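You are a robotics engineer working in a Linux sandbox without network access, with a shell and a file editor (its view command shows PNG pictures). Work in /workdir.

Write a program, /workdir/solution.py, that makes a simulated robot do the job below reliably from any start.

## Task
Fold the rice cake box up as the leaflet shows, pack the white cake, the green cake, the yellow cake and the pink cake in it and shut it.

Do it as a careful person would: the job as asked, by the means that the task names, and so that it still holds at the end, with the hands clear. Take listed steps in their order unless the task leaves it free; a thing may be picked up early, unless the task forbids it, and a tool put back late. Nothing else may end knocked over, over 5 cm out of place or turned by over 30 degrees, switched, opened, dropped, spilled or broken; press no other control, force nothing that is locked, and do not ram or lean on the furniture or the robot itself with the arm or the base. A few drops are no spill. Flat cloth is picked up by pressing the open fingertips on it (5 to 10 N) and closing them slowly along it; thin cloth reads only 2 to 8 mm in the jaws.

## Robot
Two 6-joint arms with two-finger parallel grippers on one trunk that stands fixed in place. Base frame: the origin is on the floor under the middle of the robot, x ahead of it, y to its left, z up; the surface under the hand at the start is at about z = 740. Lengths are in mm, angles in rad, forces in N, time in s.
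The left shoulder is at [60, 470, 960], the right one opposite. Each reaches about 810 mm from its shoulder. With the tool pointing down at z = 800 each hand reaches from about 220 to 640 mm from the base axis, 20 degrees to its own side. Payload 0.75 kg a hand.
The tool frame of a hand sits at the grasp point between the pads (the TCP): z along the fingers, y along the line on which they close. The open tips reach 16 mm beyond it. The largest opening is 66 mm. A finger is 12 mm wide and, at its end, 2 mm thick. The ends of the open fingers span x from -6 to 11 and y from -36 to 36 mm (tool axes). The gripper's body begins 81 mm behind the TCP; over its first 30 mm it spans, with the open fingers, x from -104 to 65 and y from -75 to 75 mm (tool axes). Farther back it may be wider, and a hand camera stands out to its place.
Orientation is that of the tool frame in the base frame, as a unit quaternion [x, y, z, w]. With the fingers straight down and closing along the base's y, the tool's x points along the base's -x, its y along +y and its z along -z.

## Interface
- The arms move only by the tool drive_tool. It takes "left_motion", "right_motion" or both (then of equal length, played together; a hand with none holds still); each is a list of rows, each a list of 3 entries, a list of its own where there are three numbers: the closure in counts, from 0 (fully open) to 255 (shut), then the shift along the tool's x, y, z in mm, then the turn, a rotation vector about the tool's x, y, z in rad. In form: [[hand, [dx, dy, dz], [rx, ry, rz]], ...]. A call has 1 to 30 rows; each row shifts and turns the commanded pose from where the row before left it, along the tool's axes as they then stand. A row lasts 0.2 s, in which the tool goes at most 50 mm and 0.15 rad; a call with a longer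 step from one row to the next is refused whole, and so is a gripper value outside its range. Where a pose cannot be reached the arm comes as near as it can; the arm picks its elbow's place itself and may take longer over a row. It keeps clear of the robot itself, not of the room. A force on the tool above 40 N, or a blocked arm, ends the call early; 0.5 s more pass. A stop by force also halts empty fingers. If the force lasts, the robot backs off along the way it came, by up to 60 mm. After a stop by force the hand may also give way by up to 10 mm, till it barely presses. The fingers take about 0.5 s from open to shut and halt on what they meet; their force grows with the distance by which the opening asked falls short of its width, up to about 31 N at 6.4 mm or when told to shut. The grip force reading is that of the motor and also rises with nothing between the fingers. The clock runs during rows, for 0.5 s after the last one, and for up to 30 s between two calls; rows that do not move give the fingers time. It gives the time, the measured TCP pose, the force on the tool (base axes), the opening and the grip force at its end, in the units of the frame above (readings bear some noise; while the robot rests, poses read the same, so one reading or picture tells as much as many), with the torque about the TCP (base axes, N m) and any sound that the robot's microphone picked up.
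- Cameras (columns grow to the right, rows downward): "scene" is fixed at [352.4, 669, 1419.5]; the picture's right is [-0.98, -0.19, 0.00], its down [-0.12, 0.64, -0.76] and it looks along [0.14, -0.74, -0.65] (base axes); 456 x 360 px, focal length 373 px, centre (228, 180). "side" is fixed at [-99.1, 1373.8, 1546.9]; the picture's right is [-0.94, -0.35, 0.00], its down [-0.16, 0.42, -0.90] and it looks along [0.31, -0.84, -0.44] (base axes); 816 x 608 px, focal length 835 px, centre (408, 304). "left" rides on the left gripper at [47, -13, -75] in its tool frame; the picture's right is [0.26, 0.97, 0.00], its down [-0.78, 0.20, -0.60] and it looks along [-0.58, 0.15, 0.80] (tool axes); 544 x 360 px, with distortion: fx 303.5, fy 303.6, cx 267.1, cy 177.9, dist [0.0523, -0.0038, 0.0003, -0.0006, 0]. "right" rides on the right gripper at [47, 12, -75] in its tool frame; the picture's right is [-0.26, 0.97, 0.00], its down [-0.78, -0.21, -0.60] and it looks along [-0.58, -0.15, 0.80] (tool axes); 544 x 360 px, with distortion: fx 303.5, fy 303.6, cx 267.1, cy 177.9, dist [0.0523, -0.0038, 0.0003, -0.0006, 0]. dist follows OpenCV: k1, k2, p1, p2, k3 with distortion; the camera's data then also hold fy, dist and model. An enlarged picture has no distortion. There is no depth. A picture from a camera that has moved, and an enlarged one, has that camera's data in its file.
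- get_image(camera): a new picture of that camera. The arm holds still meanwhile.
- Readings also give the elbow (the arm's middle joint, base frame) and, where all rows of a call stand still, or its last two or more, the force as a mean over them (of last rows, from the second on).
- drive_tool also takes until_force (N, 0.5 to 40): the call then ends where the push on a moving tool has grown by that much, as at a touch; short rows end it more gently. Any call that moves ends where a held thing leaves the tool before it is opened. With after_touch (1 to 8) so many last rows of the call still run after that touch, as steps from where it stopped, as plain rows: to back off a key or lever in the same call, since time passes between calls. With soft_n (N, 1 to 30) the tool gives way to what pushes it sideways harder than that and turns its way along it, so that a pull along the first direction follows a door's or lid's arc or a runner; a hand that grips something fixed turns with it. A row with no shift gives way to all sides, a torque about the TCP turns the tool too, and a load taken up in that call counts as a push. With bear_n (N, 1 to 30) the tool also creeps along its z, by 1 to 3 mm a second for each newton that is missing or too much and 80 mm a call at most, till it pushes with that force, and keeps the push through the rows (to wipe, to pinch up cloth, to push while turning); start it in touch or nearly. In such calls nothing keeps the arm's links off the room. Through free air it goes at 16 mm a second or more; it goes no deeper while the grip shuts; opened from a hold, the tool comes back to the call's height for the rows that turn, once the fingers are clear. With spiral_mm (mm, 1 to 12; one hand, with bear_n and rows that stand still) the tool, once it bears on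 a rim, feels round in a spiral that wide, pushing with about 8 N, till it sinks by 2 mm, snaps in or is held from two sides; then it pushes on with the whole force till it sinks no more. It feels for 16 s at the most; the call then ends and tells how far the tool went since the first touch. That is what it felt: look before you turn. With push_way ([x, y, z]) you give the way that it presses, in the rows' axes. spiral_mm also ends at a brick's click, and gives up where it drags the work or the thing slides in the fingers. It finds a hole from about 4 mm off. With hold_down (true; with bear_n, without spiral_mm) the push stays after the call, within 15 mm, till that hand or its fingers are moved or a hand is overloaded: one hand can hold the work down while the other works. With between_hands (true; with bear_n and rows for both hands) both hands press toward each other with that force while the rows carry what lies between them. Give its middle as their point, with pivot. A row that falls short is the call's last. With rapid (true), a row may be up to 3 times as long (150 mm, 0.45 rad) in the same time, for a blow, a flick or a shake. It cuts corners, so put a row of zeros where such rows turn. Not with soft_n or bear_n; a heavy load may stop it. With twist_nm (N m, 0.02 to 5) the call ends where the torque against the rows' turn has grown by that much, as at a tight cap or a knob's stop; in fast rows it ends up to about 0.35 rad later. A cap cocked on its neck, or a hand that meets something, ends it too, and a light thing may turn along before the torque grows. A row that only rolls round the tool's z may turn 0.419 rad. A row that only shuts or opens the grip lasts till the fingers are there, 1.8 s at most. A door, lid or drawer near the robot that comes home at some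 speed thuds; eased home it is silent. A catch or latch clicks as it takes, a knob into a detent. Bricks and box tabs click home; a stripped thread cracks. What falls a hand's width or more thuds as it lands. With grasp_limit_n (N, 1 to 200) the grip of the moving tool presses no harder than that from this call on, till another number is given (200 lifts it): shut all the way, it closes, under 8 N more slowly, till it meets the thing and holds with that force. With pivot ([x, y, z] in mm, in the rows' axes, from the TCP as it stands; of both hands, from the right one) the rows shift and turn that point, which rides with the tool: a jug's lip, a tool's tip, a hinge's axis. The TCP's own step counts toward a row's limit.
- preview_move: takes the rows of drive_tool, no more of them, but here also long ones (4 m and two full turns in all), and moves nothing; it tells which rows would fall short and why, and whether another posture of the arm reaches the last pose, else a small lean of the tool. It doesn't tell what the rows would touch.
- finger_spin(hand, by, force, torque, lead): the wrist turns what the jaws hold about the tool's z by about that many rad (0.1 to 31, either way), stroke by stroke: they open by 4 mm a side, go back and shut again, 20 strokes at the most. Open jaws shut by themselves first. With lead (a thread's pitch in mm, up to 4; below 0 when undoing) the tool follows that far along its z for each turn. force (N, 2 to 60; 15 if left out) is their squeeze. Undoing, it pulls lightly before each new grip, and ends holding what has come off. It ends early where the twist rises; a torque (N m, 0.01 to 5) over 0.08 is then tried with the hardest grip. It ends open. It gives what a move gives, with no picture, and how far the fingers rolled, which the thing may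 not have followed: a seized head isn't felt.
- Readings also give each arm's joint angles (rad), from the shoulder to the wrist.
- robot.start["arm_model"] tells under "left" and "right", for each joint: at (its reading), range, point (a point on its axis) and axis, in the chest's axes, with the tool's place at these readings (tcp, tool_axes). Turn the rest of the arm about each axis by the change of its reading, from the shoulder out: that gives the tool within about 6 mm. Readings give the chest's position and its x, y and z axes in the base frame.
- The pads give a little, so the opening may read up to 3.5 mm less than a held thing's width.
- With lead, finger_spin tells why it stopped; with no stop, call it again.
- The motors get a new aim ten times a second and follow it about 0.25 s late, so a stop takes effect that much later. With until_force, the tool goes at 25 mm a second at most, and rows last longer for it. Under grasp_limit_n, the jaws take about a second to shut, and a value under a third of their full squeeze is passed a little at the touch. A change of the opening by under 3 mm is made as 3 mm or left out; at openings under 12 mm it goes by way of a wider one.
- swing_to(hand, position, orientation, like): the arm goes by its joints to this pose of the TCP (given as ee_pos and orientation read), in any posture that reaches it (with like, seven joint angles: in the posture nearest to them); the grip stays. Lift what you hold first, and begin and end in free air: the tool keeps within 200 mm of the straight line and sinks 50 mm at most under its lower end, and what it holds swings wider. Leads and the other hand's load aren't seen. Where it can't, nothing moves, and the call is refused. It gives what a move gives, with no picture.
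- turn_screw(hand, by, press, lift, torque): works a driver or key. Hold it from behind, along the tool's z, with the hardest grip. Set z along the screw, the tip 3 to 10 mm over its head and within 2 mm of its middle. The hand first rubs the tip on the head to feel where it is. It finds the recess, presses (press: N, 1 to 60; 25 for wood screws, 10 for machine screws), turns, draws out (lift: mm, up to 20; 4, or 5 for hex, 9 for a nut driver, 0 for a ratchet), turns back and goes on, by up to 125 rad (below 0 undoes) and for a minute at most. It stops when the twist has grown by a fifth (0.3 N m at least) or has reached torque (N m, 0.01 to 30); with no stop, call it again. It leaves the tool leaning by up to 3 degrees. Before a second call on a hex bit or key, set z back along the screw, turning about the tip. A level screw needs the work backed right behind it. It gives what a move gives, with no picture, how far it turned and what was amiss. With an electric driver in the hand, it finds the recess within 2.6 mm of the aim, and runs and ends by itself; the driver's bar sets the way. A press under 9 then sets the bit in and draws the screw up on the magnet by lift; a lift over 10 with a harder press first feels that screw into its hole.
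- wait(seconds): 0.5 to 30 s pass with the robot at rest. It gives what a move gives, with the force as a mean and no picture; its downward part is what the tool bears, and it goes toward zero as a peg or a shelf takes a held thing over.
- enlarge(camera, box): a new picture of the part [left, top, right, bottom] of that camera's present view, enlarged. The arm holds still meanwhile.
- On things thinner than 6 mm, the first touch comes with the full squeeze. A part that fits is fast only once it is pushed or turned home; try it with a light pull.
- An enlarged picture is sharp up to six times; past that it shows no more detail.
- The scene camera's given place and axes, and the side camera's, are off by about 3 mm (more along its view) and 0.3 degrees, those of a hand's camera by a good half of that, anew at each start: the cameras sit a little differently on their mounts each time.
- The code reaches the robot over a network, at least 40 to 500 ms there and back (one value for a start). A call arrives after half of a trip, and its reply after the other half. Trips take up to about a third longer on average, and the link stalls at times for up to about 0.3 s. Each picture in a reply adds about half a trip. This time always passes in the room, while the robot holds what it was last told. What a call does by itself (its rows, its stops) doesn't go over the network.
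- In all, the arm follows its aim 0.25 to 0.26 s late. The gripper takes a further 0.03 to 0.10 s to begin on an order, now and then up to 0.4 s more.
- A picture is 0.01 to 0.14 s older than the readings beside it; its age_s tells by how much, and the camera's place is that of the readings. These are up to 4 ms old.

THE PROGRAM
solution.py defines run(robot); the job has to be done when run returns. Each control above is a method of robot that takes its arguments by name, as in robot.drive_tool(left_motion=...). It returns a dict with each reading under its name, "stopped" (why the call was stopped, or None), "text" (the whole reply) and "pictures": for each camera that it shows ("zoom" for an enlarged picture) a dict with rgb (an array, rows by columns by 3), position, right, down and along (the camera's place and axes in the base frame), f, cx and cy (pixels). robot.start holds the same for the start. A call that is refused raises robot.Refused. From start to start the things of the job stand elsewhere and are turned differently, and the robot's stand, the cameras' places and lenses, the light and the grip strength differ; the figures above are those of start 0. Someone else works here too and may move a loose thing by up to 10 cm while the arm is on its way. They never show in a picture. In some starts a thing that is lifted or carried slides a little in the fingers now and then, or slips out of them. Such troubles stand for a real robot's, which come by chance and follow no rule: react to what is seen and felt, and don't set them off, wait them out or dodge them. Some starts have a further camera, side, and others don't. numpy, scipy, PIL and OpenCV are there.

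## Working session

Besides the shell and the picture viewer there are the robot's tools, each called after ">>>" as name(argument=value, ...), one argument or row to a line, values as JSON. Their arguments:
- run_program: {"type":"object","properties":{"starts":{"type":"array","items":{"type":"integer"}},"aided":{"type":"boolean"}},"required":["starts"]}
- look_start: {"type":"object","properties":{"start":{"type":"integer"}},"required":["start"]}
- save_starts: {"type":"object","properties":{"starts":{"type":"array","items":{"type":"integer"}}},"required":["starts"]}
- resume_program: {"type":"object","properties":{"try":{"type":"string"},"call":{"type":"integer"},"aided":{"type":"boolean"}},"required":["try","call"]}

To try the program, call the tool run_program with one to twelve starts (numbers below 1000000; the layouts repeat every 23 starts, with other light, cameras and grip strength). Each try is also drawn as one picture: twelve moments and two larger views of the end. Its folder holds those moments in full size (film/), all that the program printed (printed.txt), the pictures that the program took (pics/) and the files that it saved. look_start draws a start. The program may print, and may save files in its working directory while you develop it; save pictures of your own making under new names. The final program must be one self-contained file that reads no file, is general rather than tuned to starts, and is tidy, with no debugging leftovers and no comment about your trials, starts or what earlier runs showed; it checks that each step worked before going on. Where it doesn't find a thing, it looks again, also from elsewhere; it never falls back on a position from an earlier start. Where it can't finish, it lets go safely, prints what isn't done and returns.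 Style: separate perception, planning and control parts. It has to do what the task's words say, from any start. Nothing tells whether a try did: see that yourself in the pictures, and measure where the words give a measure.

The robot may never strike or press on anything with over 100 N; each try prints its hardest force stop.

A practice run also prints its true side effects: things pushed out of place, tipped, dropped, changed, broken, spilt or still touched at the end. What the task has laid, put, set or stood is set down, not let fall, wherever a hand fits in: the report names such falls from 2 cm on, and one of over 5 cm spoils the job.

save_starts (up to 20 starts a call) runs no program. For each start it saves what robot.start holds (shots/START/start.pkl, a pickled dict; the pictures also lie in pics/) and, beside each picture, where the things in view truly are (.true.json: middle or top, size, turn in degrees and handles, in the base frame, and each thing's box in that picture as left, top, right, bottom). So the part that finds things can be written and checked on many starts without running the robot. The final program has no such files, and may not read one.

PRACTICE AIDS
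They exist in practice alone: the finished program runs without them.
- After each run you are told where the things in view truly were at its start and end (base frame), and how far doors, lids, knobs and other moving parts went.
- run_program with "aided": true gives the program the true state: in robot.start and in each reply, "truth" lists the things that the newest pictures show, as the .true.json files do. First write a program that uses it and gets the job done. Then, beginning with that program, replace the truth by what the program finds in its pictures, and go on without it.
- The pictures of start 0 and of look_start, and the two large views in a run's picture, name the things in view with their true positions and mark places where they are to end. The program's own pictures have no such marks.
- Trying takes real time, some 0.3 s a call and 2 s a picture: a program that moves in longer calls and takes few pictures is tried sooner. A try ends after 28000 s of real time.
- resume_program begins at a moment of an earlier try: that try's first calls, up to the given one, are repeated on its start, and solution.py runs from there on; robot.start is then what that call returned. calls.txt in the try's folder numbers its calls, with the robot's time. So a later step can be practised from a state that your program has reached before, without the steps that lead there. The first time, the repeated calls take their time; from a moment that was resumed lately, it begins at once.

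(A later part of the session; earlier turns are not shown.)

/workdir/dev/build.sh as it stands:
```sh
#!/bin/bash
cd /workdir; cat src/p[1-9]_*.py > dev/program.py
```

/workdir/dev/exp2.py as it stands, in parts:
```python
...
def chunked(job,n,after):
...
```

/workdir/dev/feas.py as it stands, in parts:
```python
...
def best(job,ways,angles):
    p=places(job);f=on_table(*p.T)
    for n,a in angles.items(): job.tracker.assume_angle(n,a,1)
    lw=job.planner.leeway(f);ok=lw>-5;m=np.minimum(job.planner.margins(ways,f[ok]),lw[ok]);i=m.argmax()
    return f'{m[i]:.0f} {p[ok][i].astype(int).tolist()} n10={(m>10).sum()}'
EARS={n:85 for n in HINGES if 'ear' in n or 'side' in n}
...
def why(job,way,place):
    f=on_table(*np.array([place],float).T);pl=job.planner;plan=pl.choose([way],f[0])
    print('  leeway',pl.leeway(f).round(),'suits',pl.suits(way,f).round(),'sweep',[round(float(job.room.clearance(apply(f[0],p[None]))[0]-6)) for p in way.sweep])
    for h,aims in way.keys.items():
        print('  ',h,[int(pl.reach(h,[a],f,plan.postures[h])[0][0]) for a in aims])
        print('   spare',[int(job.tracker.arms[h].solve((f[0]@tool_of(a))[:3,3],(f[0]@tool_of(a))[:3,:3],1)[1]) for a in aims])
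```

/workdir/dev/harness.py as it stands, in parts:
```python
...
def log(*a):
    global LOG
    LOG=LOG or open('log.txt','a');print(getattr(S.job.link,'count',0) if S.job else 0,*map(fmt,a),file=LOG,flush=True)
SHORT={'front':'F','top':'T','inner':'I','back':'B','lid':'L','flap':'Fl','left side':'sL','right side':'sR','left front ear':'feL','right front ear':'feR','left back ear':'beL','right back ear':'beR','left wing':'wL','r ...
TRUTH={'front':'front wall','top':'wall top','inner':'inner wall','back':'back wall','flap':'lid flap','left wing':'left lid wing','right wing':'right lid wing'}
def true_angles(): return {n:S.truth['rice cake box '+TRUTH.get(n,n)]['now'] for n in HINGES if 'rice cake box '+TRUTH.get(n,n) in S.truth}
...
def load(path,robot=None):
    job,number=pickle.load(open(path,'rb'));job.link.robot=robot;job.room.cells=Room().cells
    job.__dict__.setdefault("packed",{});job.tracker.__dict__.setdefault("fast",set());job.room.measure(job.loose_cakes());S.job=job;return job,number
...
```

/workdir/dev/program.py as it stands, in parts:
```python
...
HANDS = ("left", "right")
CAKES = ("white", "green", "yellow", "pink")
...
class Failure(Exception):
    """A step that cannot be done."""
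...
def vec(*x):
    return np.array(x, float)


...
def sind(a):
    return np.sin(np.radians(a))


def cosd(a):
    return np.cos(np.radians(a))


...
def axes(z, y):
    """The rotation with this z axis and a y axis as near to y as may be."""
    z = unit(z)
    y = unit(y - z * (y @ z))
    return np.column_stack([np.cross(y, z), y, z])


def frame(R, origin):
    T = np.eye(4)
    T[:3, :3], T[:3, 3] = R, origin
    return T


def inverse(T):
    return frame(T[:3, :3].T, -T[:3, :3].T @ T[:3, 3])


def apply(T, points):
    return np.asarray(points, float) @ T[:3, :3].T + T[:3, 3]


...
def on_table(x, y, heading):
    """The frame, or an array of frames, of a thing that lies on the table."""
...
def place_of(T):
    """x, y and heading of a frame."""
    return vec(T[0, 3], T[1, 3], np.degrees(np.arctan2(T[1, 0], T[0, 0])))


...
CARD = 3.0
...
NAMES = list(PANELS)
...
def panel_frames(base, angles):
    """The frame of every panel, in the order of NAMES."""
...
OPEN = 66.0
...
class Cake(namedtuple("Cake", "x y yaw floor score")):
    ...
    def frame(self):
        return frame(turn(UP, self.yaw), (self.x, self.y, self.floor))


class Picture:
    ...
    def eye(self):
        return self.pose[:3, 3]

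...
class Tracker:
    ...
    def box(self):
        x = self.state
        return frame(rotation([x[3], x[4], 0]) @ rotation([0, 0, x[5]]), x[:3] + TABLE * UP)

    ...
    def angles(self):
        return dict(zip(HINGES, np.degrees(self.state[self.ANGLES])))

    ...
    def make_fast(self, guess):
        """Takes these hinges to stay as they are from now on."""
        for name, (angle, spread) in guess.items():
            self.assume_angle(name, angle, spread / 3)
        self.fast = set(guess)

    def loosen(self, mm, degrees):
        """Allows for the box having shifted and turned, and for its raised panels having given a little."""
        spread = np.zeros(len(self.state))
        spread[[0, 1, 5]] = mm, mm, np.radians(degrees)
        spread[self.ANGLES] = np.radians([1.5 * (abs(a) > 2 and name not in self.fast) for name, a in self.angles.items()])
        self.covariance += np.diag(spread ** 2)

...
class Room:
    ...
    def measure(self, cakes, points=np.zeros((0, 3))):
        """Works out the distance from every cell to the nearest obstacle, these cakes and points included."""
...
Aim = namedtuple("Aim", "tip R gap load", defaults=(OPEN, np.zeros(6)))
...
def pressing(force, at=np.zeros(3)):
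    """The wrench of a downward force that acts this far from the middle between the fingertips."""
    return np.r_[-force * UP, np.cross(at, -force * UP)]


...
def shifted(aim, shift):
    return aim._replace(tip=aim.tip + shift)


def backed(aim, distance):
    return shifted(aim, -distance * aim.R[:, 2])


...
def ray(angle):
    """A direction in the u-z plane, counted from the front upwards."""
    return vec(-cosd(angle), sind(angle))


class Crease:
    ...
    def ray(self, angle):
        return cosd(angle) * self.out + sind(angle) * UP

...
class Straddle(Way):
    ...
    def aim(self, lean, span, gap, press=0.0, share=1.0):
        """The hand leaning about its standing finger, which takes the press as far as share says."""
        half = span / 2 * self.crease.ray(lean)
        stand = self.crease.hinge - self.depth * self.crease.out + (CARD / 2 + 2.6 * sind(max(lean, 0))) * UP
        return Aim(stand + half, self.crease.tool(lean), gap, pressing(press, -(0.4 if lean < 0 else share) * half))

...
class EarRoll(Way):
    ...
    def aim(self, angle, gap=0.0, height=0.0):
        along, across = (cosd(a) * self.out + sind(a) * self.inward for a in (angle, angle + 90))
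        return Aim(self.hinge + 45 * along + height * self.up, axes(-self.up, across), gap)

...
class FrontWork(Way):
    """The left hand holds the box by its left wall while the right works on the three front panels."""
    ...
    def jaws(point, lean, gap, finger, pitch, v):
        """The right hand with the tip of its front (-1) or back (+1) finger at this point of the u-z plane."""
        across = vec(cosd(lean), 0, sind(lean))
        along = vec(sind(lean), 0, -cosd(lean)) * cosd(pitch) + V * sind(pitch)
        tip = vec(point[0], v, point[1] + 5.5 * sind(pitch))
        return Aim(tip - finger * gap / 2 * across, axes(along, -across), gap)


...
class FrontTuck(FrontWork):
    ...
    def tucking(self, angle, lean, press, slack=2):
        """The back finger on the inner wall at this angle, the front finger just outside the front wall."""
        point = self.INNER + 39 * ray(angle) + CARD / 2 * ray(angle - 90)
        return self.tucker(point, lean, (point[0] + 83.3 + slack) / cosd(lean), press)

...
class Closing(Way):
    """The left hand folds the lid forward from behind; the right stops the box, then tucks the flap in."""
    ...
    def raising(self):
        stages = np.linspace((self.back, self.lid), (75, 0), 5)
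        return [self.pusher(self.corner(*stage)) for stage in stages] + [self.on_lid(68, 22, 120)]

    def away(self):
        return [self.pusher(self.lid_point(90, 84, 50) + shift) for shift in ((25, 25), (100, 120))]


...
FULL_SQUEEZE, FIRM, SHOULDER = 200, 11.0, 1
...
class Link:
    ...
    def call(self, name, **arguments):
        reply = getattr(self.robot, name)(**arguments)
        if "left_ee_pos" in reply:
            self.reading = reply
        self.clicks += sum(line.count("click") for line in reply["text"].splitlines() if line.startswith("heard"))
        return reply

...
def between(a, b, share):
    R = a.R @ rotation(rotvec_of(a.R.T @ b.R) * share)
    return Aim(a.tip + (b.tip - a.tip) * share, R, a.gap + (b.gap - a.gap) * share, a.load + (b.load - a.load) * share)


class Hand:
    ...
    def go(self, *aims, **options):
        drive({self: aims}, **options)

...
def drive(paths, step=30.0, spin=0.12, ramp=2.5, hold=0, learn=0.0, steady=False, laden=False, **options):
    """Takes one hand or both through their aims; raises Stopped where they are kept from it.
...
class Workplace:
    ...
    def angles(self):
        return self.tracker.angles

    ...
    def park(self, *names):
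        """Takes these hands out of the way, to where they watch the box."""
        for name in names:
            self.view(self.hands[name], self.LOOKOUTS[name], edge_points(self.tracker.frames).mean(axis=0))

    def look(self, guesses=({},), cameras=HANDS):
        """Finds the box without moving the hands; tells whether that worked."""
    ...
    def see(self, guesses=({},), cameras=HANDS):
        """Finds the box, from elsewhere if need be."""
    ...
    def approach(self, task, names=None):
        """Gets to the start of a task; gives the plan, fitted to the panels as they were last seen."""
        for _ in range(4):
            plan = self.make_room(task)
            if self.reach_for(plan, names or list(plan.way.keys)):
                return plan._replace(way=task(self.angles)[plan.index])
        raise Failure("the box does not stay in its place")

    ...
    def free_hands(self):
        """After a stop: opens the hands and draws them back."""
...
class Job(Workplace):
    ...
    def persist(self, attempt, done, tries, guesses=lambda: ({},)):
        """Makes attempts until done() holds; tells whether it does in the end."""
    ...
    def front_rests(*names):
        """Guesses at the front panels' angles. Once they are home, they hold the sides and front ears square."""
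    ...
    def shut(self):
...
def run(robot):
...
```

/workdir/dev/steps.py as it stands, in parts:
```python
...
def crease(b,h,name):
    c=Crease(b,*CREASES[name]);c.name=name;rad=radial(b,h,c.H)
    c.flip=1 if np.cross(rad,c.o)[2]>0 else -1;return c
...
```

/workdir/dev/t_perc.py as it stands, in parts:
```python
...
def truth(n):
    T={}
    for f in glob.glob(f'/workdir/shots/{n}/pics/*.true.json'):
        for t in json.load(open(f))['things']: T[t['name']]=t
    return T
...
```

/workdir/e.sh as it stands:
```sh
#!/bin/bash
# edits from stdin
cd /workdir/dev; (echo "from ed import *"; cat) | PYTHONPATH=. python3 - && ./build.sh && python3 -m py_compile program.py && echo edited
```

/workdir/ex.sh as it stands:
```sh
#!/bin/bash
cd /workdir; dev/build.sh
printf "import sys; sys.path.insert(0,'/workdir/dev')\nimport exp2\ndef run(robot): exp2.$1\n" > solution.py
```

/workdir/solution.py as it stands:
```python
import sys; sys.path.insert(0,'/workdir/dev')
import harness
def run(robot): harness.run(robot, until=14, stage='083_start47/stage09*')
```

```bash
cd /workdir; cat dev/feas.py | head -50; tail -40 dev/exp2.py; for r in 083_start46 083_start50 083_start54; do sed -n '/===== 22/,$p' runs/$r/log.txt | cut -c1-220; done
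```

```text
"""best margin of each task anywhere, per stage01 pickle"""
from harness import *
def places(job,hs=range(-30,86,4)):
    return np.array([(x,y,h) for x in range(260,520,10) for y in range(0,400,10) for h in hs],float)
def best(job,ways,angles):
    p=places(job);f=on_table(*p.T)
    for n,a in angles.items(): job.tracker.assume_angle(n,a,1)
    lw=job.planner.leeway(f);ok=lw>-5;m=np.minimum(job.planner.margins(ways,f[ok]),lw[ok]);i=m.argmax()
    return f'{m[i]:.0f} {p[ok][i].astype(int).tolist()} n10={(m>10).sum()}'
EARS={n:85 for n in HINGES if 'ear' in n or 'side' in n}
if __name__=='__main__':
    for a in sys.argv[1:]:
        job,_=load(glob.glob(f'/workdir/runs/{a}/stage01*')[0])
        print(a,best(job,FrontRoll.ways(TYPICAL),EARS))
def why(job,way,place):
    f=on_table(*np.array([place],float).T);pl=job.planner;plan=pl.choose([way],f[0])
    print('  leeway',pl.leeway(f).round(),'suits',pl.suits(way,f).round(),'sweep',[round(float(job.room.clearance(apply(f[0],p[None]))[0]-6)) for p in way.sweep])
    for h,aims in way.keys.items():
        print('  ',h,[int(pl.reach(h,[a],f,plan.postures[h])[0][0]) for a in aims])
        print('   spare',[int(job.tracker.arms[h].solve((f[0]@tool_of(a))[:3,3],(f[0]@tool_of(a))[:3,:3],1)[1]) for a in aims])
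        def w(f):
            def p(*a,**k): f(*a,**k);i and a[0]>20 and tr(job,hand,[name],f'l{a[0]:.0f}')
            return p
        s.push=w(s.push);s.follow=w(s.follow)
        try: r=s.fold(fold);s.leave()
        except Stopped: job.free_hands();r=120
        tr(job,hand,[name],'left')
        job.tracker.loosen(8,3);job.see(job.rests(name,spring_back(r),way.angle))
def probe(robot,name='right side'):
    job=start(robot)
    way=job.approach(partial(Straddle.ways,name)).way;hand=job.hands[next(iter(way.keys))];way.depth=70
    def say(tag):
        T=inverse(hand.frame)@hand.tool;a=apply(T,[0,-hand.flip*hand.gap/2,16]);log(tag,'A',a[1:],'F',(hand.frame[:3,:3].T@hand.force)[1:],'dq',((hand.link.joints('left')-hand.servo.q)*1000).round())
    for lean in(0,20,38):
        hand.go(shifted(way.aim(lean,24,24),30*UP),learn=.8);hand.go(shifted(way.aim(lean,24,24),12*UP),step=15,learn=.8);say(f'{lean} air')
        for z,p in((0,0),(0,8),(0,14),(0,22),(0,30),(0,22),(0,14),(0,5),(0,0)):
            hand.go(shifted(way.aim(lean,24,24,p),z*UP),step=4,ramp=4,hold=2);say(f'{lean} p{p}')
    hand.go(shifted(way.aim(38,24,24),40*UP))
def front(robot,n=4,tops=(-45,20)):
    job=start(robot);left,right=job.hands.values();names=['front','top','inner','right side','right front ear','left front ear']
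    def show(tag=''):
        job.link.call('get_image',camera='scene');ta=true_angles();b=S.truth['rice cake box']
        T=inverse(on_table(*b['centre'][:2],b['yaw']+90))@frame(np.eye(3),show.err)@right.tool
        log(tag,f"t{b['tilt']} z{b['centre'][2]-741}",' '.join(f"{SHORT[n]}={ta.get(n,-99)}"+('' if 'rice cake box '+TRUTH.get(n,n) in S.fresh else '?') for n in names),
            *[apply(T,[0,s*right.gap/2,16])[[0,2]].round() for s in(1,-1)],(right.frame[:3,:3].T@right.force)[[0,2]].round())
    plain=job.link.robot;old=job.work_on_front
    def wof(task,work,guesses):
        def w(way):
            b=S.truth['rice cake box'];show.err=np.r_[b['centre'][:2]-job.tracker.box[:2,3],0]
            if isinstance(way,FrontCurl): chunked(job,n,show)
            work(way);job.link.robot=plain;show('done')
            if isinstance(way,FrontCurl): return
            for v in tops:
                def top(z,press=0): return way.jaws(vec(-78,z),0,0,1,25,v)._replace(load=pressing(press))
                right.go(top(75),learn=.8);right.go(top(58),step=8,learn=.6)
                for p in(4,8,12,16): right.go(top(51,p),step=4,hold=1);show(f'press{p}')
                right.go(top(75));show('off')
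            raise SystemExit
        old(task,w,guesses)
    job.work_on_front=wof;job.agenda=[t for _,_,t in job.steps()[11:]];job.curl_front();job.agenda=job.agenda[1:];job.lock_front()
708 ===== 22 shutting the lid t=1152 cpu=79
708 route [360 33 84] -> [374 61 60] 5 0s
708 reach Slide m=22 l-1+1
712 look lr 218/294 [361 33 84] err[1.0 -2.0 -1.0] F=90(90) T=93(80) I=96(99) feR=95(90)
715 gripped l A/B [-73 9.6 25.0] [-82 9.6 24.9] gap 8.5 F [-9.2 -7.7 5.0] q [62, 65, 36, -3, 82, 54] 25.2
721 look lr 206/292 [370 62 61] err[1.0 -2.0 -0.0] T=92(80) feL=86(90) feR=95(90)
721 reach Closing m=21 l+1+1 r+1-1
724 swing right [59 10.0 0.0 128 -1.0 -33 3.0] [59 10.0 129 -1.0 -33 3.0]
728 look lrSC 327/460 [369 63 61] err[-0.0 -1.0 -0.0] T=90(80) I=99(99) feL=86(90) feR=95(90)
736 look lrSC 236/305 [369 60 61] err[-0.0 -2.0 -0.0] T=93(80) B=91(90) L=57(57) feL=86(90) beL=83(90) feR=95(90) beR=82(90)
747 swing right [23.0 -6.0 0.0 147 118 62 21.0] [23.0 -6.0 147 117 61 21.0]
751 look lrSC 333/620,354/684,642/797,640/798,447/803 [369 57 61] err[-0.0 -1.0 0.0] T=92(80) B=50 L=47(49) Fl=48(48) feL=83(90) feR=96(90)
751 reach Closing m=21 l+1+1 r+1-1
754 swing right [59 9.0 0.0 129 -2.0 -34 3.0] [58 10.0 130 -1.0 -33 3.0]
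758 look lrSC 344/466 [368 57 61] err[-1.0 -1.0 0.0] T=90(80) feL=82(90) feR=96(90)
766 look lrSC 199/288 [371 54 61] err[1.0 -1.0 0.0] T=94(80) B=89(87) L=67(69) feL=82(90) beL=85(89) feR=97(90) beR=82(89)
772 STOP stopped in row 4 (right hand): the force on the tool passed its limit at 40 N (the readings are from after the stop); the commanded pose is now the me [[-1.0, 2.0, 2.0], [-0.0, -2.0, 0.0]]
780 LOST lr 28/117,25/118,34/142,9/142,8/184 [371 54 61] err[-20.0 -14.0 1.0] T=94(90) I=98(89) L=67(79) Fl=48(89) beL=85(89) beR=82(89)
782 look lrSCSI 240/476,228/470,186/582,182/568,142/602 [391 66 60] err[-0.0 -2.0 0.0] I=95(89) L=92(79) Fl=88(89) beL=85(89) beR=82(89)
782 END t=1266 cpu=89
711 ===== 22 shutting the lid t=1179 cpu=84
711 route [306 120 80] -> [362 120 62] 5 0s
711 reach Slide m=22 l-1+1
715 look lr 232/316 [307 120 80] err[1.0 -0.0 -1.0] T=90(72) I=99(107) feL=81(90) beL=79(82)
718 gripped l A/B [-74 10.3 28.9] [-82 10.2 28.8] gap 8.4 F [7.9 5.7 12.8] q [61, 39, 85, 0, 58, 55] 33.0
724 look lr 202/294 [360 112 63] err[1.0 -1.0 -0.0] T=89(73) I=100(106) feL=81(90)
724 reach Closing m=18 l+1+1 r+1-1
727 swing right [63 14.0 0.0 119 2.0 -29.0 0.0] [62 14.0 120 1.0 -28.0 1.0]
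731 look lrSC 324/490 [360 112 63] err[1.0 -1.0 -0.0] T=88(73) I=102(106) feL=81(90)
739 look lrSC 212/330 [360 111 63] err[-0.0 -2.0 -0.0] T=88(73) I=102(106) B=91(90) L=63(63) feL=81(90) beL=82(90) beR=81(90)
750 swing right [22.0 -3.0 0.0 146 117 68 18.0] [22.0 -3.0 147 117 68 18.0]
754 look lrSC 420/634,379/676,338/737,332/762,401/820 [361 112 63] err[1.0 -1.0 -0.0] T=89(73) I=102(106) L=90(95) Fl=88 beL=82(90)
754 END t=1254 cpu=87
735 ===== 22 shutting the lid t=1321 cpu=79
735 route [343 18.3 77] -> [357 88 65] 6 0s
735 reach Slide m=22 l-1+1
739 look lr 244/328 [342 18.4 76] err[1.0 -2.0 -1.0] F=89(90) T=87(77) I=102(102) feL=94(90) feR=95(90)
742 gripped l A/B [-72 10.5 24.3] [-80 10.4 24.1] gap 8.4 F [1.7 0.4 3.5] q [65, 64, 38, -4, 81, 51] 33.7
748 look lr 202/312 [355 88 64] err[3.0 -2.0 -0.0] T=87(78) feL=94(90) feR=94(90)
748 reach Closing m=14 l+1+1 r+1-1
751 swing right [62 12.0 0.0 124 -6.0 -31 1.0] [62 12.0 124 -6.0 -30 1.0]
755 look lrSC 339/478 [353 88 64] err[1.0 -2.0 -0.0] T=85(78) sL=89(89) feL=94(90) feR=95(90)
763 look lrSC 234/352 [353 87 64] err[1.0 -2.0 -0.0] T=87(78) I=104(101) B=91(90) L=57(58) feL=94(90) beL=83(90) feR=95(90) beR=82(90)
769 STOP stopped in row 4 (right hand): the force on the tool passed its limit at 40 N (the readings are from after the stop); the commanded pose is now the me [[0.0, 2.0, 2.0], [-2.0, -3.0, 1.0]]
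777 look lr 31/124,10/112,54/135,26/109,42/184,38/146,11/113,62/130,27/108,50/185 [366 88 63] err[-2.0 -14.0 0.0] B=62(70) L=52(55) Fl=74(67) beL=83(88) sR=92 beR=82(88)
777 reach Closing m=15 l+1+1 r+1-1
782 look lrSC 181/395 [366 93 63] err[-2.0 -9.0 0.0] F=86(89) I=104(94) L=51(47) Fl=74(67) feL=94(90) feR=94(90)
786 STOP stopped in row 7 (left hand): the force on the tool passed its limit at 49 N (the readings are from after the stop); the commanded pose is now the mea [[-0.0, 1.0, 4.0], [-1.0, -2.0, 0.0]]
794 look lr 116/190,84/224,102/222,116/252,102/294 [361 91 65] err[-0.0 -1.0 -0.0] T=89(85) I=103(94) B=88 L=92(53) Fl=88(67) sL=91 feL=94(90) feR=95(90)
794 END t=1416 cpu=86
```

```bash
cd /workdir; grep -n "def chunked" -A22 dev/exp2.py; grep -n "def start" -A14 dev/exp2.py; grep -h "Fl=" runs/083_start{46,50,54}/log.txt | cut -c1-140 | head -20
```

```text
18:def chunked(job,n,after):
19-    old=job.link.robot.drive_tool
20-    class R:
21-        def __getattr__(s,k): return getattr(job._robot,k)
22-    job._robot=job.link.robot;r=R();job.link.robot=r
23-    def drive_tool(**k):
24-        keys=[x for x in k if x.endswith('_motion')];m=len(k[keys[0]])
25-        for i in range(0,m,n):
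26-            rep=job._robot.drive_tool(**{**k,**{x:k[x][i:i+n] for x in keys}});job.link.reading=rep;S.fresh=set()
27-            if i+n>=m or rep['stopped']: return rep
28-            for line in rep['text'].split('\n'):
29-                if 'heard' in line: log('  >>',line);job.link.clicks+=line.count('click')
30-            after()
31-    r.drive_tool=drive_tool
32-def side(robot,name='right side',n=3,fold=160):
33-    job=start(robot)
34-    for i in range(n):
35-        way=job.approach(partial(Straddle.ways,name)).way;hand=job.hands[next(iter(way.keys))];s=Stroke(hand,way,0)
36-        tr.T0=None;tr.T0=tr(job,hand,[name],'over');s.seat();tr(job,hand,[name],'seat')
37-        def w(f):
38-            def p(*a,**k): f(*a,**k);i and a[0]>20 and tr(job,hand,[name],f'l{a[0]:.0f}')
39-            return p
40-        s.push=w(s.push);s.follow=w(s.follow)
3:def start(robot):
4-    t=robot.start['time_s'];c=[p for p in glob.glob('/workdir/runs/*/stage*.pkl') if abs(float(p.rsplit('_t',1)[1][:-4])-t)<4]
5-    q=np.array(robot.start['left_joint angles'])
6-    for p in sorted(c)[::-1]:
7-        job,number=load(p,robot)
8-        if np.abs(np.array(job.link.reading['left_joint angles'])-q).max()<.06:
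9-            job.agenda=[task for _,_,task in job.steps()[number:] if task];print(p[14:]);return job
10-    raise SystemExit('no pickle')
11-def tr(job,hand,names,tag='',cams=('scene',)):
12-    """true state; fingers in the true box frame"""
13-    for c in cams: job.link.call('get_image',camera=c)
14-    b=S.truth['rice cake box'];ta=true_angles();T=on_table(*b['centre'][:2],b['yaw']+90)
15-    d=place_of(inverse(tr.T0)@T) if getattr(tr,'T0',None) is not None else np.zeros(3)
16-    log(tag,'moved',d.round(),f"t{b['tilt']}",' '.join(f"{SHORT[n]}={ta.get(n,-99):.0f}"+('' if 'rice cake box '+TRUTH.get(n,n) in S.fresh else '?') for n in names),fingers(hand)[4:].split(' q')[0],f'{hand.squeeze:.0f}')
17-    return T
568 look lr 279/304,281/304,280/304 [358 30.0 84] err[-0.0 -1.0 -1.0] Fl=24(24)
585 look lr 279/305,280/305 [357 30 84] err[-1.0 -1.0 -1.0] Fl=39(40)
600 look lr 278/307,278/307,252/307 [357 30 84] err[-0.0 -1.0 -1.0] T=84(80) Fl=70(69)
683 look lr 259/358 [360 34 84] err[-0.0 -1.0 -1.0] F=93(90) T=90(80) B=25(28) Fl=67 beL=83(82) feR=97(90)
751 look lrSC 333/620,354/684,642/797,640/798,447/803 [369 57 61] err[-0.0 -1.0 0.0] T=92(80) B=50 L=47(49) Fl=48(48) feL=83(90) feR=96(90)
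780 LOST lr 28/117,25/118,34/142,9/142,8/184 [371 54 61] err[-20.0 -14.0 1.0] T=94(90) I=98(89) L=67(79) Fl=48(89) beL=85(89) beR=82(89)
782 look lrSCSI 240/476,228/470,186/582,182/568,142/602 [391 66 60] err[-0.0 -2.0 0.0] I=95(89) L=92(79) Fl=88(89) beL=85(89) beR=82(89)
576 look lr 252/335,252/335,244/334 [328 218 57] err[1.0 0.0 -1.0] Fl=28(26) feL=79 beR=81(77)
593 look lr 247/336,246/336,213/336 [327 217 57] err[1.0 -0.0 -1.0] Fl=66(65) beR=81(77)
633 look lr 192/306 [309 121 81] err[0.0 -0.0 0.0] T=87(72) I=102(107) B=33(31) L=8 Fl=63(64) feL=80(90) beR=82(82)
754 look lrSC 420/634,379/676,338/737,332/762,401/820 [361 112 63] err[1.0 -1.0 -0.0] T=89(73) I=102(106) L=90(95) Fl=88 beL=82(90)
599 look lr 297/336,296/336,298/336 [340 16.1 76] err[0.0 -1.0 -1.0] T=85(78) Fl=23(24)
616 look lr 292/334,272/336,267/336 [340 15.7 76] err[0.0 -1.0 -1.0] T=85(78) Fl=67(67)
777 look lr 31/124,10/112,54/135,26/109,42/184,38/146,11/113,62/130,27/108,50/185 [366 88 63] err[-2.0 -14.0 0.0] B=62(70) L=52(55) Fl=74(67
782 look lrSC 181/395 [366 93 63] err[-2.0 -9.0 0.0] F=86(89) I=104(94) L=51(47) Fl=74(67) feL=94(90) feR=94(90)
794 look lr 116/190,84/224,102/222,116/252,102/294 [361 91 65] err[-0.0 -1.0 -0.0] T=89(85) I=103(94) B=88 L=92(53) Fl=88(67) sL=91 feL=94(9
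```

```bash
cd /workdir; ./e.sh <<'E'
between(p3,"class Closing(Way):","# ======================================================================================\n# Planning: postures",'''class Closing(Way):
    """The left hand folds the lid forward from behind, while the right stops the box.

    Then the right comes down astride the flap's crease: its back finger lowers the lid, and the
    flap folds in against its front finger.
    """

    flips, headings = (1,), (45, 75)
    PITCH, ASIDE = 50.0, 22.0

    @classmethod
    def ways(cls, angles):
        return [cls(angles["back"], angles["lid"])]

    def __init__(self, back, lid):
        stages = np.linspace((back, lid), (75, 0), 5) if back + lid < 75 else [(back, lid)]
        start = self.corner(back, lid) if back + lid < 75 else self.lid_point(back, lid, 120)
        self.behind = [self.pusher(start + shift) for shift in (vec(40, 90), vec(28, 0))]
        self.raising = [self.pusher(self.corner(*stage)) for stage in stages[1:]]
        self.raising += [self.on_lid(68, 22, 120), self.on_lid(70, 22, 44)]
        self.folding = [self.on_lid(*stage) for stage in ((82, 26, 44), (90, 32, 45), (91, 45, 48))]
        self.away = [shifted(self.backing(0), shift) for shift in (vec(20, 0, 15), vec(100, 0, 90))]
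        self.stopping = [FrontWork.jaws(point, 55, 0, 1, self.ASIDE, 0) for point in ((-135, 95), (-98, 36), (-85, 30))]
        self.tucking = [self.astride(*stage) for stage in ((62, 24), (68, 27), (74, 31), (78, 31))]
        self.freeing = [self.astride(78, 21, 48), self.astride(79, 12, 56, -32), self.astride(81, 9, OPEN, -38)]
        self.pressing = [self.astride(lid, 9, OPEN, -42) for lid in (68, 81, 92)]
        self.keys = {"left": [*self.behind, *self.raising[-3:], self.backing(0), self.away[-1]],
                     "right": [*self.stopping[::2], self.astride(50, 24), *self.tucking[::3], *self.pressing[::2]]}

    @staticmethod
    def lid_point(back, lid, radius, off=CARD / 2):
        """The point of the lid's outer face at this distance from its crease, in the u-z plane."""
        turned = 180 - back - lid
        return vec(81.5, CARD / 2) + 49.2 * ray(180 - back) + radius * ray(turned) + off * ray(turned + 90)

    def corner(self, back, lid=0.0):
        """Where the upper finger's tip is while the finger's back bears the lid's far crease."""
        return self.lid_point(back, lid, 152.8) - 28 * ray(180 - self.PITCH - 24)

    def pusher(self, point, pitch=PITCH):
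        """The open left hand with the tip of its upper finger at this point of the u-z plane."""
        across = vec(-sind(pitch), 0, cosd(pitch))
        along = vec(-cosd(pitch), 0, -sind(pitch)) * cosd(25) - V * sind(25)
        return Aim(vec(point[0], 0, point[1]) - OPEN / 2 * across, axes(along, -across))

    def on_lid(self, back, lid, radius):
        return self.pusher(self.lid_point(back, lid, radius))

    def backing(self, push):
        """The left hand with one fingertip on the half shut lid and the other behind the back wall."""
        return self.pusher((30, 80), 55)._replace(load=np.r_[-push * U, 0, 0, 0])

    def astride(self, lid, lean, gap=40.0, u=-30.0):
        """The right hand with the tip of its back finger on the lid."""
        return FrontWork.jaws(self.lid_point(90, lid, (81.5 - u) / sind(lid)), lean, gap, 1, self.ASIDE, 0)

    def at_flap(self, angles):
        """The right hand's way from the front wall up to the flap, till its front finger touches that."""
        turned = 180 - angles["back"] - angles["lid"] - angles["flap"]
        touch = self.lid_point(angles["back"], angles["lid"], 152.8, 0) + 28 * ray(turned) + 2 * ray(turned + 90)
        stages = (((-150, 70), 40), (touch + (-70, 20), 24), (touch + (-5, 16), 24), (touch, 24))
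        return [FrontWork.jaws(point, lean, 40, -1, self.ASIDE, 0) for point, lean in stages]


''')
between(p5,"    def shut(self):","def run(robot):",'''    def shut(self):
        def attempt(count):
            way = self.approach(Closing.ways).way
            try:
                if not flap_is_in(self.angles):
                    self.fold_lid(way)
                    self.tuck_flap(way)
                self.press_lid(way)
            except Stopped:
                self.free_hands()
            self.tracker.loosen(10, 5)
            self.park(*HANDS)
            self.see(guesses(), (*HANDS, "scene"))

        def guesses():
            return self.lid_rests((88, 93, 88), (86, 79, 89), (72, 62, 70), (52, 47, 60), (50, 20, 66), (30, 4, 66))

        def done():
            return flap_is_in(self.angles) and self.angles["back"] + self.angles["lid"] > 177

        if not self.persist(attempt, done, 5, guesses):
            raise Failure("the lid does not stay shut")

    @staticmethod
    def lid_rests(*stages):
        return [{"back": (back, 2 + (90 - back) / 4), "lid": (lid, 2 + (90 - back) / 4), "flap": (flap, 2 + (90 - back) / 4)}
                for back, lid, flap in stages]

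    def fold_lid(self, way):
        left, right = self.hands.values()
        drive({left: way.behind[1:], right: way.stopping[1:2]}, learn=0.8, grasp_limit_n=FULL_SQUEEZE)
        right.go(way.stopping[2], step=10, learn=0.5)
        left.go(*way.raising, step=16)
        left.go(*way.folding, way.backing(1), step=8, hold=1)
        if self.look([{"back": (90, 2), "lid": (lid, 5), "flap": (self.angles["flap"], 5)} for lid in (60, 50)],
                     (*HANDS, "scene")):
            left.frame = right.frame = self.tracker.box

    def tuck_flap(self, way):
        """The flap is springy, so the left hand pushes against the right all the while."""
        left, right = self.hands.values()
        *near, touch = way.at_flap(self.angles)
        right.go(*near, step=20, learn=0.6)
        right.go(touch, step=6)
        drive({left: [way.backing(push) for push in (3.5, 5, 6, 6)], right: way.tucking}, step=5, hold=1)
        drive({left: [way.backing(push) for push in (4, 2, 1.5)], right: way.freeing}, step=5)

    def press_lid(self, way):
        left, right = self.hands.values()
        if right.aim.tip[0] < -100:
            right.go(way.pressing[0], learn=0.6)
        right.go(*way.pressing[1:], step=6, hold=2)
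        left.go(*way.away[left.aim.tip[2] > 100:], step=15)
        right.go(backed(right.aim, 25), backed(right.aim, 100), step=15)


''')
sub(p3,'''def spring_back(fold):''','''def flap_is_in(angles):
    """Whether the flap's edge is down inside the front wall."""
    u, _, z = apply(panel_frames(np.eye(4), angles)[NAMES.index("flap")], (324.3, 0, CARD / 2))
    return u > -79 and z < 46


def spring_back(fold):''')
E
cat > dev/f_close.py <<'E'
from feas import *
FIN={**EARS,'front':90,'top':80,'inner':99,'back':28,'lid':3,'flap':66,'left wing':85,'right wing':85}
for a in sys.argv[1:]:
    job,_=load(glob.glob(f'/workdir/runs/{a}/stage01*')[0]);job.packed={c:0 for c in CAKES};job.room.measure([])
    out=[]
    for aside in (15,22,30,-22):
        Closing.ASIDE=aside;out.append(best(job,Closing.ways(FIN),FIN))
    print(a,out)
E
cd dev; python3 f_close.py 083_start46 083_start48 083_start50 083_start54 083_start55 071_start35 071_start41 071_start39
```

```text
edited
083_start46 ['18 [370, 60, 62] n10=97', '22 [360, 70, 58] n10=110', '20 [340, 70, 58] n10=108', '21 [430, 60, 58] n10=60']
083_start48 ['8 [310, 170, 74] n10=0', '11 [360, 170, 54] n10=5', '13 [350, 180, 50] n10=3', '-3 [410, 140, 66] n10=0']
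083_start50 ['11 [360, 160, 58] n10=7', '18 [360, 160, 54] n10=26', '17 [330, 160, 58] n10=36', '7 [400, 150, 70] n10=0']
083_start54 ['12 [330, 90, 70] n10=31', '13 [330, 110, 66] n10=55', '11 [320, 110, 58] n10=1', '16 [430, 60, 50] n10=15']
083_start55 ['8 [310, 60, 74] n10=0', '9 [310, 60, 70] n10=0', '9 [310, 60, 70] n10=0', '1 [420, 60, 50] n10=0']
071_start35 ['4 [340, 170, 62] n10=0', '7 [320, 170, 62] n10=0', '12 [320, 170, 58] n10=3', '-6 [370, 160, 78] n10=0']
071_start41 ['0 [350, 180, 54] n10=0', '5 [360, 180, 46] n10=0', '8 [350, 190, 46] n10=0', '-6 [370, 170, 78] n10=0']
071_start39 ['16 [330, 160, 70] n10=8', '19 [330, 160, 66] n10=28', '20 [330, 160, 62] n10=48', '-8 [350, 180, 82] n10=0']
```

```bash
cd /workdir/dev; cat > f_close2.py <<'E'
from feas import *
FIN={**EARS,'front':90,'top':80,'inner':99,'back':28,'lid':3,'flap':66,'left wing':85,'right wing':85}
Closing.ASIDE=26
for a in sys.argv[1:]:
    job,_=load(glob.glob(f'/workdir/runs/{a}/stage01*')[0]);job.packed={c:0 for c in CAKES};job.room.measure([])
    b=best(job,Closing.ways(FIN),FIN);print(a,b);why(job,Closing.ways(FIN)[0],eval(b[b.index('['):b.index(']')+1]))
E
python3 f_close2.py 083_start48 083_start54 083_start55 071_start35 071_start41 | grep -v spare
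```

```text
083_start48 13 [360, 170, 50] n10=6
  leeway [21.] suits [16.] sweep []
   left [22, 22, 22, 22, 22, 22, 22]
   right [22, 12, 22, 22, 22, 22, 17]
083_start54 11 [320, 110, 66] n10=61
  leeway [17.] suits [24.] sweep []
   left [22, 11, 22, 22, 22, 22, 22]
   right [22, 11, 22, 22, 22, 22, 22]
083_start55 9 [310, 60, 70] n10=0
  leeway [9.] suits [16.] sweep []
   left [9, 14, 22, 22, 22, 17, 22]
   right [22, 22, 22, 22, 22, 22, 22]
071_start35 10 [340, 180, 54] n10=1
  leeway [14.] suits [24.] sweep []
   left [22, 22, 22, 22, 22, 22, 22]
   right [22, 10, 22, 22, 22, 18, 12]
071_start41 5 [330, 190, 54] n10=0
  leeway [21.] suits [24.] sweep []
   left [22, 22, 22, 22, 22, 22, 22]
   right [20, 5, 22, 22, 22, 11, 8]
```

```bash
cd /workdir; cat >> dev/exp2.py <<'E'
def closing(robot,n=3,from_=''):
    job=start(robot);left,right=job.hands.values();names=['back','lid','flap','left wing','right wing']
    def show(tag=''):
        job.link.call('get_image',camera='scene');ta=true_angles();b=S.truth['rice cake box'];B=on_table(*b['centre'][:2],b['yaw']+90)
        if not hasattr(show,'B0'): show.B0=B;show.err=np.r_[b['centre'][:2]-job.tracker.box[:2,3],0]
        out=[]
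        for h in(left,right):
            T=inverse(B)@frame(np.eye(3),show.err)@h.tool;out+=[h.name[0],*[apply(T,[0,s*h.gap/2,16])[[0,2]].round().astype(int).tolist() for s in(1,-1)],'F',(h.frame[:3,:3].T@h.force)[[0,2]].round().astype(int).tolist()]
        log(tag,place_of(inverse(show.B0)@B).round().astype(int).tolist(),' '.join(f"{SHORT[n]}={ta.get(n,-99):.0f}"+('' if 'rice cake box '+TRUTH.get(n,n) in S.fresh else '?') for n in names),*out)
    plain=job.link.robot
    for name in('fold_lid','tuck_flap','press_lid'):
        def w(way,old=getattr(job,name),name=name):
            show(name)
            if n and name!='fold_lid': chunked(job,n,show)
            try: old(way)
            finally: job.link.robot=plain;show('end '+name)
        setattr(job,name,w)
    job.tracker.make_fast(*job.front_rests('home'))
    job.shut();log('END')
E
./e.sh <<'E'
sub(p3,"PITCH, ASIDE = 50.0, 22.0","PITCH, ASIDE = 50.0, 26.0")
E
./ex.sh "closing(robot)"
```

```text
edited
```

>>> resume_program(
  try="083_start54",
  call=735,
  aided=true,
)

```text
start 54: the program crashed; ended at 1394 s after 59 calls; force stops 1, the hardest at 40 N; side effects: cake box lid is still touched; picture: runs/085_start54/film.png
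truly, at the start (base frame, mm): rice cake box middle [327.0, 133.0, 741.0], turned -112.0 degrees; white cake middle [409.0, -184.0, 767.0], turned 163.0 degrees; rice cake box inside top [328.0, 132.0, 743.0], turned -112.0 degrees; green cake middle [316.0, -160.0, 767.0], turned 171.0 degrees; yellow cake middle [385.0, -277.0, 767.0], turned 159.0 degrees; pink cake middle [292.0, -253.0, 767.0], turned 167.0 degrees; rice cake box right side middle [285.0, 30.0, 741.0], turned to 0.0 degrees (shut 90.0, open 0.0); rice cake box back wall middle [425.0, 93.0, 741.0], turned to -0.0 degrees (shut 90.0, open 0.0); rice cake box right back ear middle [383.0, -10.0, 741.0], turned to 0.0 degrees (shut 90.0, open 0.0); rice cake box front wall middle [228.0, 173.0, 741.0], turned to -0.0 degrees (shut 90.0, open 0.0); rice cake box right front ear middle [185.0, 71.0, 741.0], turned to -0.0 degrees (shut 90.0, open 0.0); rice cake box left side middle [369.0, 236.0, 741.0], turned to 0.0 degrees (shut 90.0, open 0.0); cake board middle [351.0, -219.0, 746.0], turned 165.0 degrees; rice cake box wall top middle [202.0, 183.0, 741.0], turned to -0.0 degrees (shut 90.0, open 0.0); rice cake box left back ear middle [466.0, 196.0, 741.0], turned to 0.0 degrees (shut 90.0, open 0.0); rice cake box lid middle [519.0, 55.0, 741.0], turned to 0.0 degrees (shut 90.0, open 0.0)
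truly, at the end (base frame, mm): rice cake box middle [348.0, 93.0, 741.0], turned -12.0 degrees; white cake middle [323.0, 131.0, 758.0], turned -13.0 degrees; rice cake box inside top [348.0, 95.0, 743.0], turned -12.0 degrees; green cake middle [311.0, 70.0, 758.0], turned 168.0 degrees; yellow cake middle [392.0, 119.0, 758.0], turned -102.0 degrees; pink cake middle [378.0, 58.0, 758.0], turned 78.0 degrees; rice cake box wall top middle [331.0, 16.0, 791.0], turned to 78.0 degrees (shut 90.0, open 0.0); rice cake box inner wall middle [332.0, 20.0, 768.0], turned to 101.0 degrees (shut 90.0, open 0.0); rice cake box lid flap middle [333.0, 23.0, 764.0], turned to 87.9 degrees (shut 90.0, open 0.0); rice cake box front wall middle [331.0, 13.0, 766.0], turned to 89.6 degrees (shut 90.0, open 0.0); rice cake box back wall middle [365.0, 173.0, 766.0], turned to 90.1 degrees (shut 90.0, open 0.0); rice cake box lid middle [349.0, 98.0, 787.0], turned to 92.4 degrees (shut 90.0, open 0.0); rice cake box right front ear middle [388.0, 4.0, 766.0], turned to 89.6 degrees (shut 90.0, open 0.0); rice cake box left front ear middle [275.0, 28.0, 766.0], turned to 89.6 degrees (shut 90.0, open 0.0); rice cake box left back ear middle [307.0, 182.0, 766.0], turned to 89.7 degrees (shut 90.0, open 0.0); rice cake box right back ear middle [422.0, 157.0, 766.0], turned to 89.7 degrees (shut 90.0, open 0.0)
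truly, parts that move: rice cake box right side turns from 90 (shut) to 0 (open) degrees: 0 at the start, -0.2 to 146.6 on the way, 88.7 at the end; rice cake box back wall turns from 90 (shut) to 0 (open) degrees: -0 at the start, -10.9 to 90.5 on the way, 90.1 at the end; rice cake box right back ear turns from 90 (shut) to 0 (open) degrees: 0 at the start, -24.5 to 157.6 on the way, 89.7 at the end; rice cake box front wall turns from 90 (shut) to 0 (open) degrees: -0 at the start, -0.1 to 90.5 on the way, 89.6 at the end; rice cake box right front ear turns from 90 (shut) to 0 (open) degrees: -0 at the start, -22.7 to 151.9 on the way, 89.6 at the end; rice cake box left side turns from 90 (shut) to 0 (open) degrees: 0 at the start, -0.2 to 145.4 on the way, 88.6 at the end; rice cake box wall top turns from 90 (shut) to 0 (open) degrees: -0 at the start, -0 to 98.2 on the way, 78 at the end; rice cake box left back ear turns from 90 (shut) to 0 (open) degrees: 0 at the start, -21.3 to 153 on the way, 89.7 at the end
083_start54/stage22_c735_t1320.9.pkl
Traceback (most recent call last):
  File "solution.py", line 3, in run
    def run(robot): exp2.closing(robot)
                    ~~~~~~~~~~~~^^^^^^^
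  File "/workdir/dev/exp2.py", line 95, in closing
    job.shut();log('END')
    ~~~~~~~~^^
  File "/workdir/dev/program.py", line 2276, in shut
    if not self.persist(attempt, done, 5, guesses):
           ~~~~~~~~~~~~^^^^^^^^^^^^^^^^^^^^^^^^^^^
  File "/workdir/dev/program.py", line 1939, in persist
    attempt(count)
    ~~~~~~~^^^^^^^
  File "/workdir/dev/program.py", line 2263, in attempt
    self.press_lid(way)
    ~~~~~~~~~~~~~~^^^^^
  File "/workdir/dev/exp2.py", line 91, in w
    try: old(way)
         ~~~^^^^^
  File "/workdir/dev/program.py", line 2308, in press_lid
    left.go(*way.away[left.aim.tip[2] > 100:], step=15)
             ~~~~~~~~^^^^^^^^^^^^^^^^^^^^^^^^
TypeError: slice indices must be integers or None or have an __index__ method
```

```bash
cd /workdir; cat runs/085_start54/log.txt | cut -c1-200; ls runs/085_start54/pics | tail -40 | tr '\n' ' '
```

```text
735 route [343 18.3 77] -> [357 102 71] 7 1s
735 reach Slide m=22 r-1+1
738 look lr 240/310 [342 18.3 76] err[1.0 -2.0 -1.0] F=90(90) T=80(77) I=99(102) B=27 L=4 Fl=65 sL=89(89) feL=90(90) beL=83(83) wL=91 sR=89(89) feR=90(90) beR=81(84) wR=90
741 gripped r A/B [-76 8.5 27.0] [-84 8.6 27.1] gap 8.4 F [1.2 -0.5 7.1] q [59, 40, 85, -2, 54, 71] 32.6
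747 look lr 214/266 [356 106 71] err[2.0 0.0 0.0]
747 reach Closing m=8 l+1+1 r+1-1
750 swing right [44 16.0 0.0 110 -89 -49 -29.0] [44 17.0 111 -89 -48 -28.0]
754 look lrSC 300/389 [355 104 71] err[1.0 -2.0 0.0]
755 fold_lid [0, 0, 0] B=30? L=1 Fl=66 wL=92 wR=91 l [340, 125] [290, 168] F [-3, 0] r [-130, 95] [-130, 95] F [-4, 3]
762 look lrSC 200/340,201/344 [355 106 72] err[1.0 -2.0 -0.0] B=92(90) L=58(59) beL=84(90) beR=83(90)
763 end fold_lid [2, 1, 1] B=90 L=58 Fl=66 wL=92? wR=91? l [87, 48] [33, 85] F [4, -3] r [-88, 29] [-88, 29] F [-5, 2]
764 tuck_flap [2, 1, 1] B=90 L=58 Fl=66 wL=92? wR=91? l [87, 48] [33, 85] F [4, -3] r [-88, 29] [-88, 29] F [-5, 2]
765  [3, -1, 1] B=90 L=58 Fl=66 wL=92? wR=91? l [87, 49] [32, 86] F [1, -3] r [-135, 59] [-113, 80] F [5, -3]
766  [2, -2, 1] B=90 L=58 Fl=66 wL=92 wR=91 l [87, 49] [32, 86] F [2, -2] r [-150, 105] [-116, 126] F [0, -4]
767  [2, -2, 1] B=90 L=57 Fl=66 wL=92 wR=91 l [86, 50] [32, 87] F [1, -2] r [-130, 136] [-94, 153] F [-8, 0]
770  [-1, 0, 2] B=90 L=59 Fl=96 wL=92 wR=91 l [87, 50] [33, 87] F [2, -4] r [-66, 106] [-30, 123] F [-11, 2]
771  [-2, 0, 3] B=90 L=63 Fl=112 wL=92 wR=91 l [86, 48] [32, 86] F [3, -2] r [-61, 95] [-25, 111] F [3, 3]
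772  [-9, 0, 5] B=90 L=69 Fl=123 wL=92? wR=91 l [87, 48] [33, 86] F [3, -2] r [-57, 76] [-21, 94] F [2, 1]
773  [-11, 1, 6] B=90 L=76 Fl=132 wL=92? wR=91? l [85, 48] [32, 87] F [4, -3] r [-55, 60] [-20, 80] F [8, 0]
775  [-13, 1, 7] B=90 L=75 Fl=120 wL=92? wR=91 l [86, 48] [33, 87] F [-1, -1] r [-62, 65] [-13, 81] F [-10, 2]
776  [-14, 1, 7] B=90 L=79 Fl=97 wL=92? wR=91? l [93, 48] [39, 86] F [-1, 0] r [-81, 66] [-20, 77] F [-4, 2]
778 end tuck_flap [-14, 1, 7] B=90 L=79 Fl=96 wL=92? wR=91? l [94, 48] [41, 86] F [-1, -1] r [-85, 65] [-20, 76] F [6, 1]
779 press_lid [-14, 1, 7] B=90 L=79 Fl=96 wL=92? wR=91? l [94, 48] [41, 86] F [-1, -1] r [-85, 65] [-20, 76] F [6, 1]
780  [-14, 1, 7] B=90 L=86 Fl=93 wL=92? wR=91? l [94, 48] [41, 86] F [-1, -1] r [-88, 53] [-24, 63] F [2, 3]
781  [-14, 1, 7] B=90 L=92 Fl=88 wL=92? wR=91? l [94, 48] [41, 86] F [-1, -3] r [-89, 42] [-25, 52] F [-1, 4]
783 end press_lid [-14, 1, 7] B=90 L=92 Fl=88 wL=92? wR=91? l [94, 48] [41, 86] F [0, -2] r [-88, 42] [-24, 52] F [0, 5]
813_scene.json 813_scene.png 818_left.json 818_left.png 819_right.json 819_right.png 820_zoom.json 820_zoom.png 821_scene.json 821_scene.png 822_scene.json 822_scene.png 824_scene.json 824_scene.png 826_scene.json 826_scene.png 828_scene.json 828_scene.png 832_scene.json 832_scene.png 834_scene.json 834_scene.png 836_scene.json 836_scene.png 838_scene.json 838_scene.png 841_scene.json 841_scene.png 843_scene.json 843_scene.png 845_scene.json 845_scene.png 846_scene.json 846_scene.png 848_scene.json 848_scene.png 850_scene.json 850_scene.png 852_scene.json 852_scene.png 
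```

```bash
cd /workdir; ./e.sh <<'E'
sub(p5,"left.go(*way.away[left.aim.tip[2] > 100:], step=15)","left.go(*way.away, step=15)")
sub(p5,"(3.5, 5, 6, 6)","(1.5, 2.5, 3, 3)")
sub(p5,"(4, 2, 1.5)","(2, 1, 1)")
sub(p3,"self.astride(81, 9, OPEN, -38)]","self.astride(81, 9, OPEN, -42)]")
sub(p3,"self.astride(lid, 9, OPEN, -42) for","self.astride(lid, 9, OPEN, -48) for")
E
./ex.sh "closing(robot)"
```

```text
edited
```

>>> resume_program(
  try="083_start54",
  call=735,
  aided=true,
)

```text
start 54: the program ran to its end; ended at 1419 s after 78 calls; force stops 0; side effects: none; picture: runs/086_start54/film.png
truly, at the start (base frame, mm): rice cake box middle [327.0, 133.0, 741.0], turned -112.0 degrees; white cake middle [409.0, -184.0, 767.0], turned 163.0 degrees; rice cake box inside top [328.0, 132.0, 743.0], turned -112.0 degrees; green cake middle [316.0, -160.0, 767.0], turned 171.0 degrees; yellow cake middle [385.0, -277.0, 767.0], turned 159.0 degrees; pink cake middle [292.0, -253.0, 767.0], turned 167.0 degrees; rice cake box right side middle [285.0, 30.0, 741.0], turned to 0.0 degrees (shut 90.0, open 0.0); rice cake box back wall middle [425.0, 93.0, 741.0], turned to -0.0 degrees (shut 90.0, open 0.0); rice cake box right back ear middle [383.0, -10.0, 741.0], turned to 0.0 degrees (shut 90.0, open 0.0); rice cake box front wall middle [228.0, 173.0, 741.0], turned to -0.0 degrees (shut 90.0, open 0.0); rice cake box right front ear middle [185.0, 71.0, 741.0], turned to -0.0 degrees (shut 90.0, open 0.0); rice cake box left side middle [369.0, 236.0, 741.0], turned to 0.0 degrees (shut 90.0, open 0.0); cake board middle [351.0, -219.0, 746.0], turned 165.0 degrees; rice cake box wall top middle [202.0, 183.0, 741.0], turned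 to -0.0 degrees (shut 90.0, open 0.0); rice cake box left back ear middle [466.0, 196.0, 741.0], turned to 0.0 degrees (shut 90.0, open 0.0); rice cake box lid middle [519.0, 55.0, 741.0], turned to 0.0 degrees (shut 90.0, open 0.0)
truly, at the end (base frame, mm): white cake middle [333.0, 143.0, 758.0], turned -17.0 degrees; rice cake box inside top [355.0, 105.0, 743.0], turned -17.0 degrees; green cake middle [316.0, 84.0, 758.0], turned 163.0 degrees; yellow cake middle [401.0, 125.0, 758.0], turned -107.0 degrees; pink cake middle [382.0, 66.0, 758.0], turned 73.0 degrees; cake board middle [351.0, -219.0, 746.0], turned 165.0 degrees; rice cake box left back ear middle [320.0, 195.0, 766.0], turned to 89.6 degrees (shut 90.0, open 0.0); rice cake box wall top middle [333.0, 28.0, 791.0], turned to 78.0 degrees (shut 90.0, open 0.0); rice cake box back wall middle [378.0, 181.0, 766.0], turned to 90.0 degrees (shut 90.0, open 0.0); rice cake box front wall middle [332.0, 25.0, 766.0], turned to 89.6 degrees (shut 90.0, open 0.0); rice cake box inner wall middle [334.0, 31.0, 768.0], turned to 101.0 degrees (shut 90.0, open 0.0); rice cake box lid flap middle [335.0, 35.0, 764.0], turned to 87.7 degrees (shut 90.0, open 0.0); rice cake box left lid wing middle [278.0, 129.0, 768.0], turned to 92.2 degrees (shut 90.0, open 0.0); rice cake box left side middle [272.0, 128.0, 766.0], turned to 89.5 degrees (shut 90.0, open 0.0); rice cake box lid middle [356.0, 108.0, 787.0], turned to 92.5 degrees (shut 90.0, open 0.0); rice cake box right side middle [438.0, 78.0, 766.0], turned to 89.5 degrees (shut 90.0, open 0.0)
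truly, parts that move: rice cake box right side turns from 90 (shut) to 0 (open) degrees: 0 at the start, 0 to 89.5 on the way, 89.5 at the end; rice cake box back wall turns from 90 (shut) to 0 (open) degrees: -0 at the start, -0 to 90.5 on the way, 90 at the end; rice cake box right back ear turns from 90 (shut) to 0 (open) degrees: 0 at the start, 0 to 90.1 on the way, 90 at the end; rice cake box front wall turns from 90 (shut) to 0 (open) degrees: -0 at the start, -0 to 90.1 on the way, 89.6 at the end; rice cake box right front ear turns from 90 (shut) to 0 (open) degrees: -0 at the start, -0 to 89.6 on the way, 89.6 at the end; rice cake box left side turns from 90 (shut) to 0 (open) degrees: 0 at the start, 0 to 89.5 on the way, 89.5 at the end; rice cake box wall top turns from 90 (shut) to 0 (open) degrees: -0 at the start, -0 to 78 on the way, 78 at the end; rice cake box left back ear turns from 90 (shut) to 0 (open) degrees: 0 at the start, 0 to 90 on the way, 89.6 at the end
083_start54/stage22_c735_t1320.9.pkl
```

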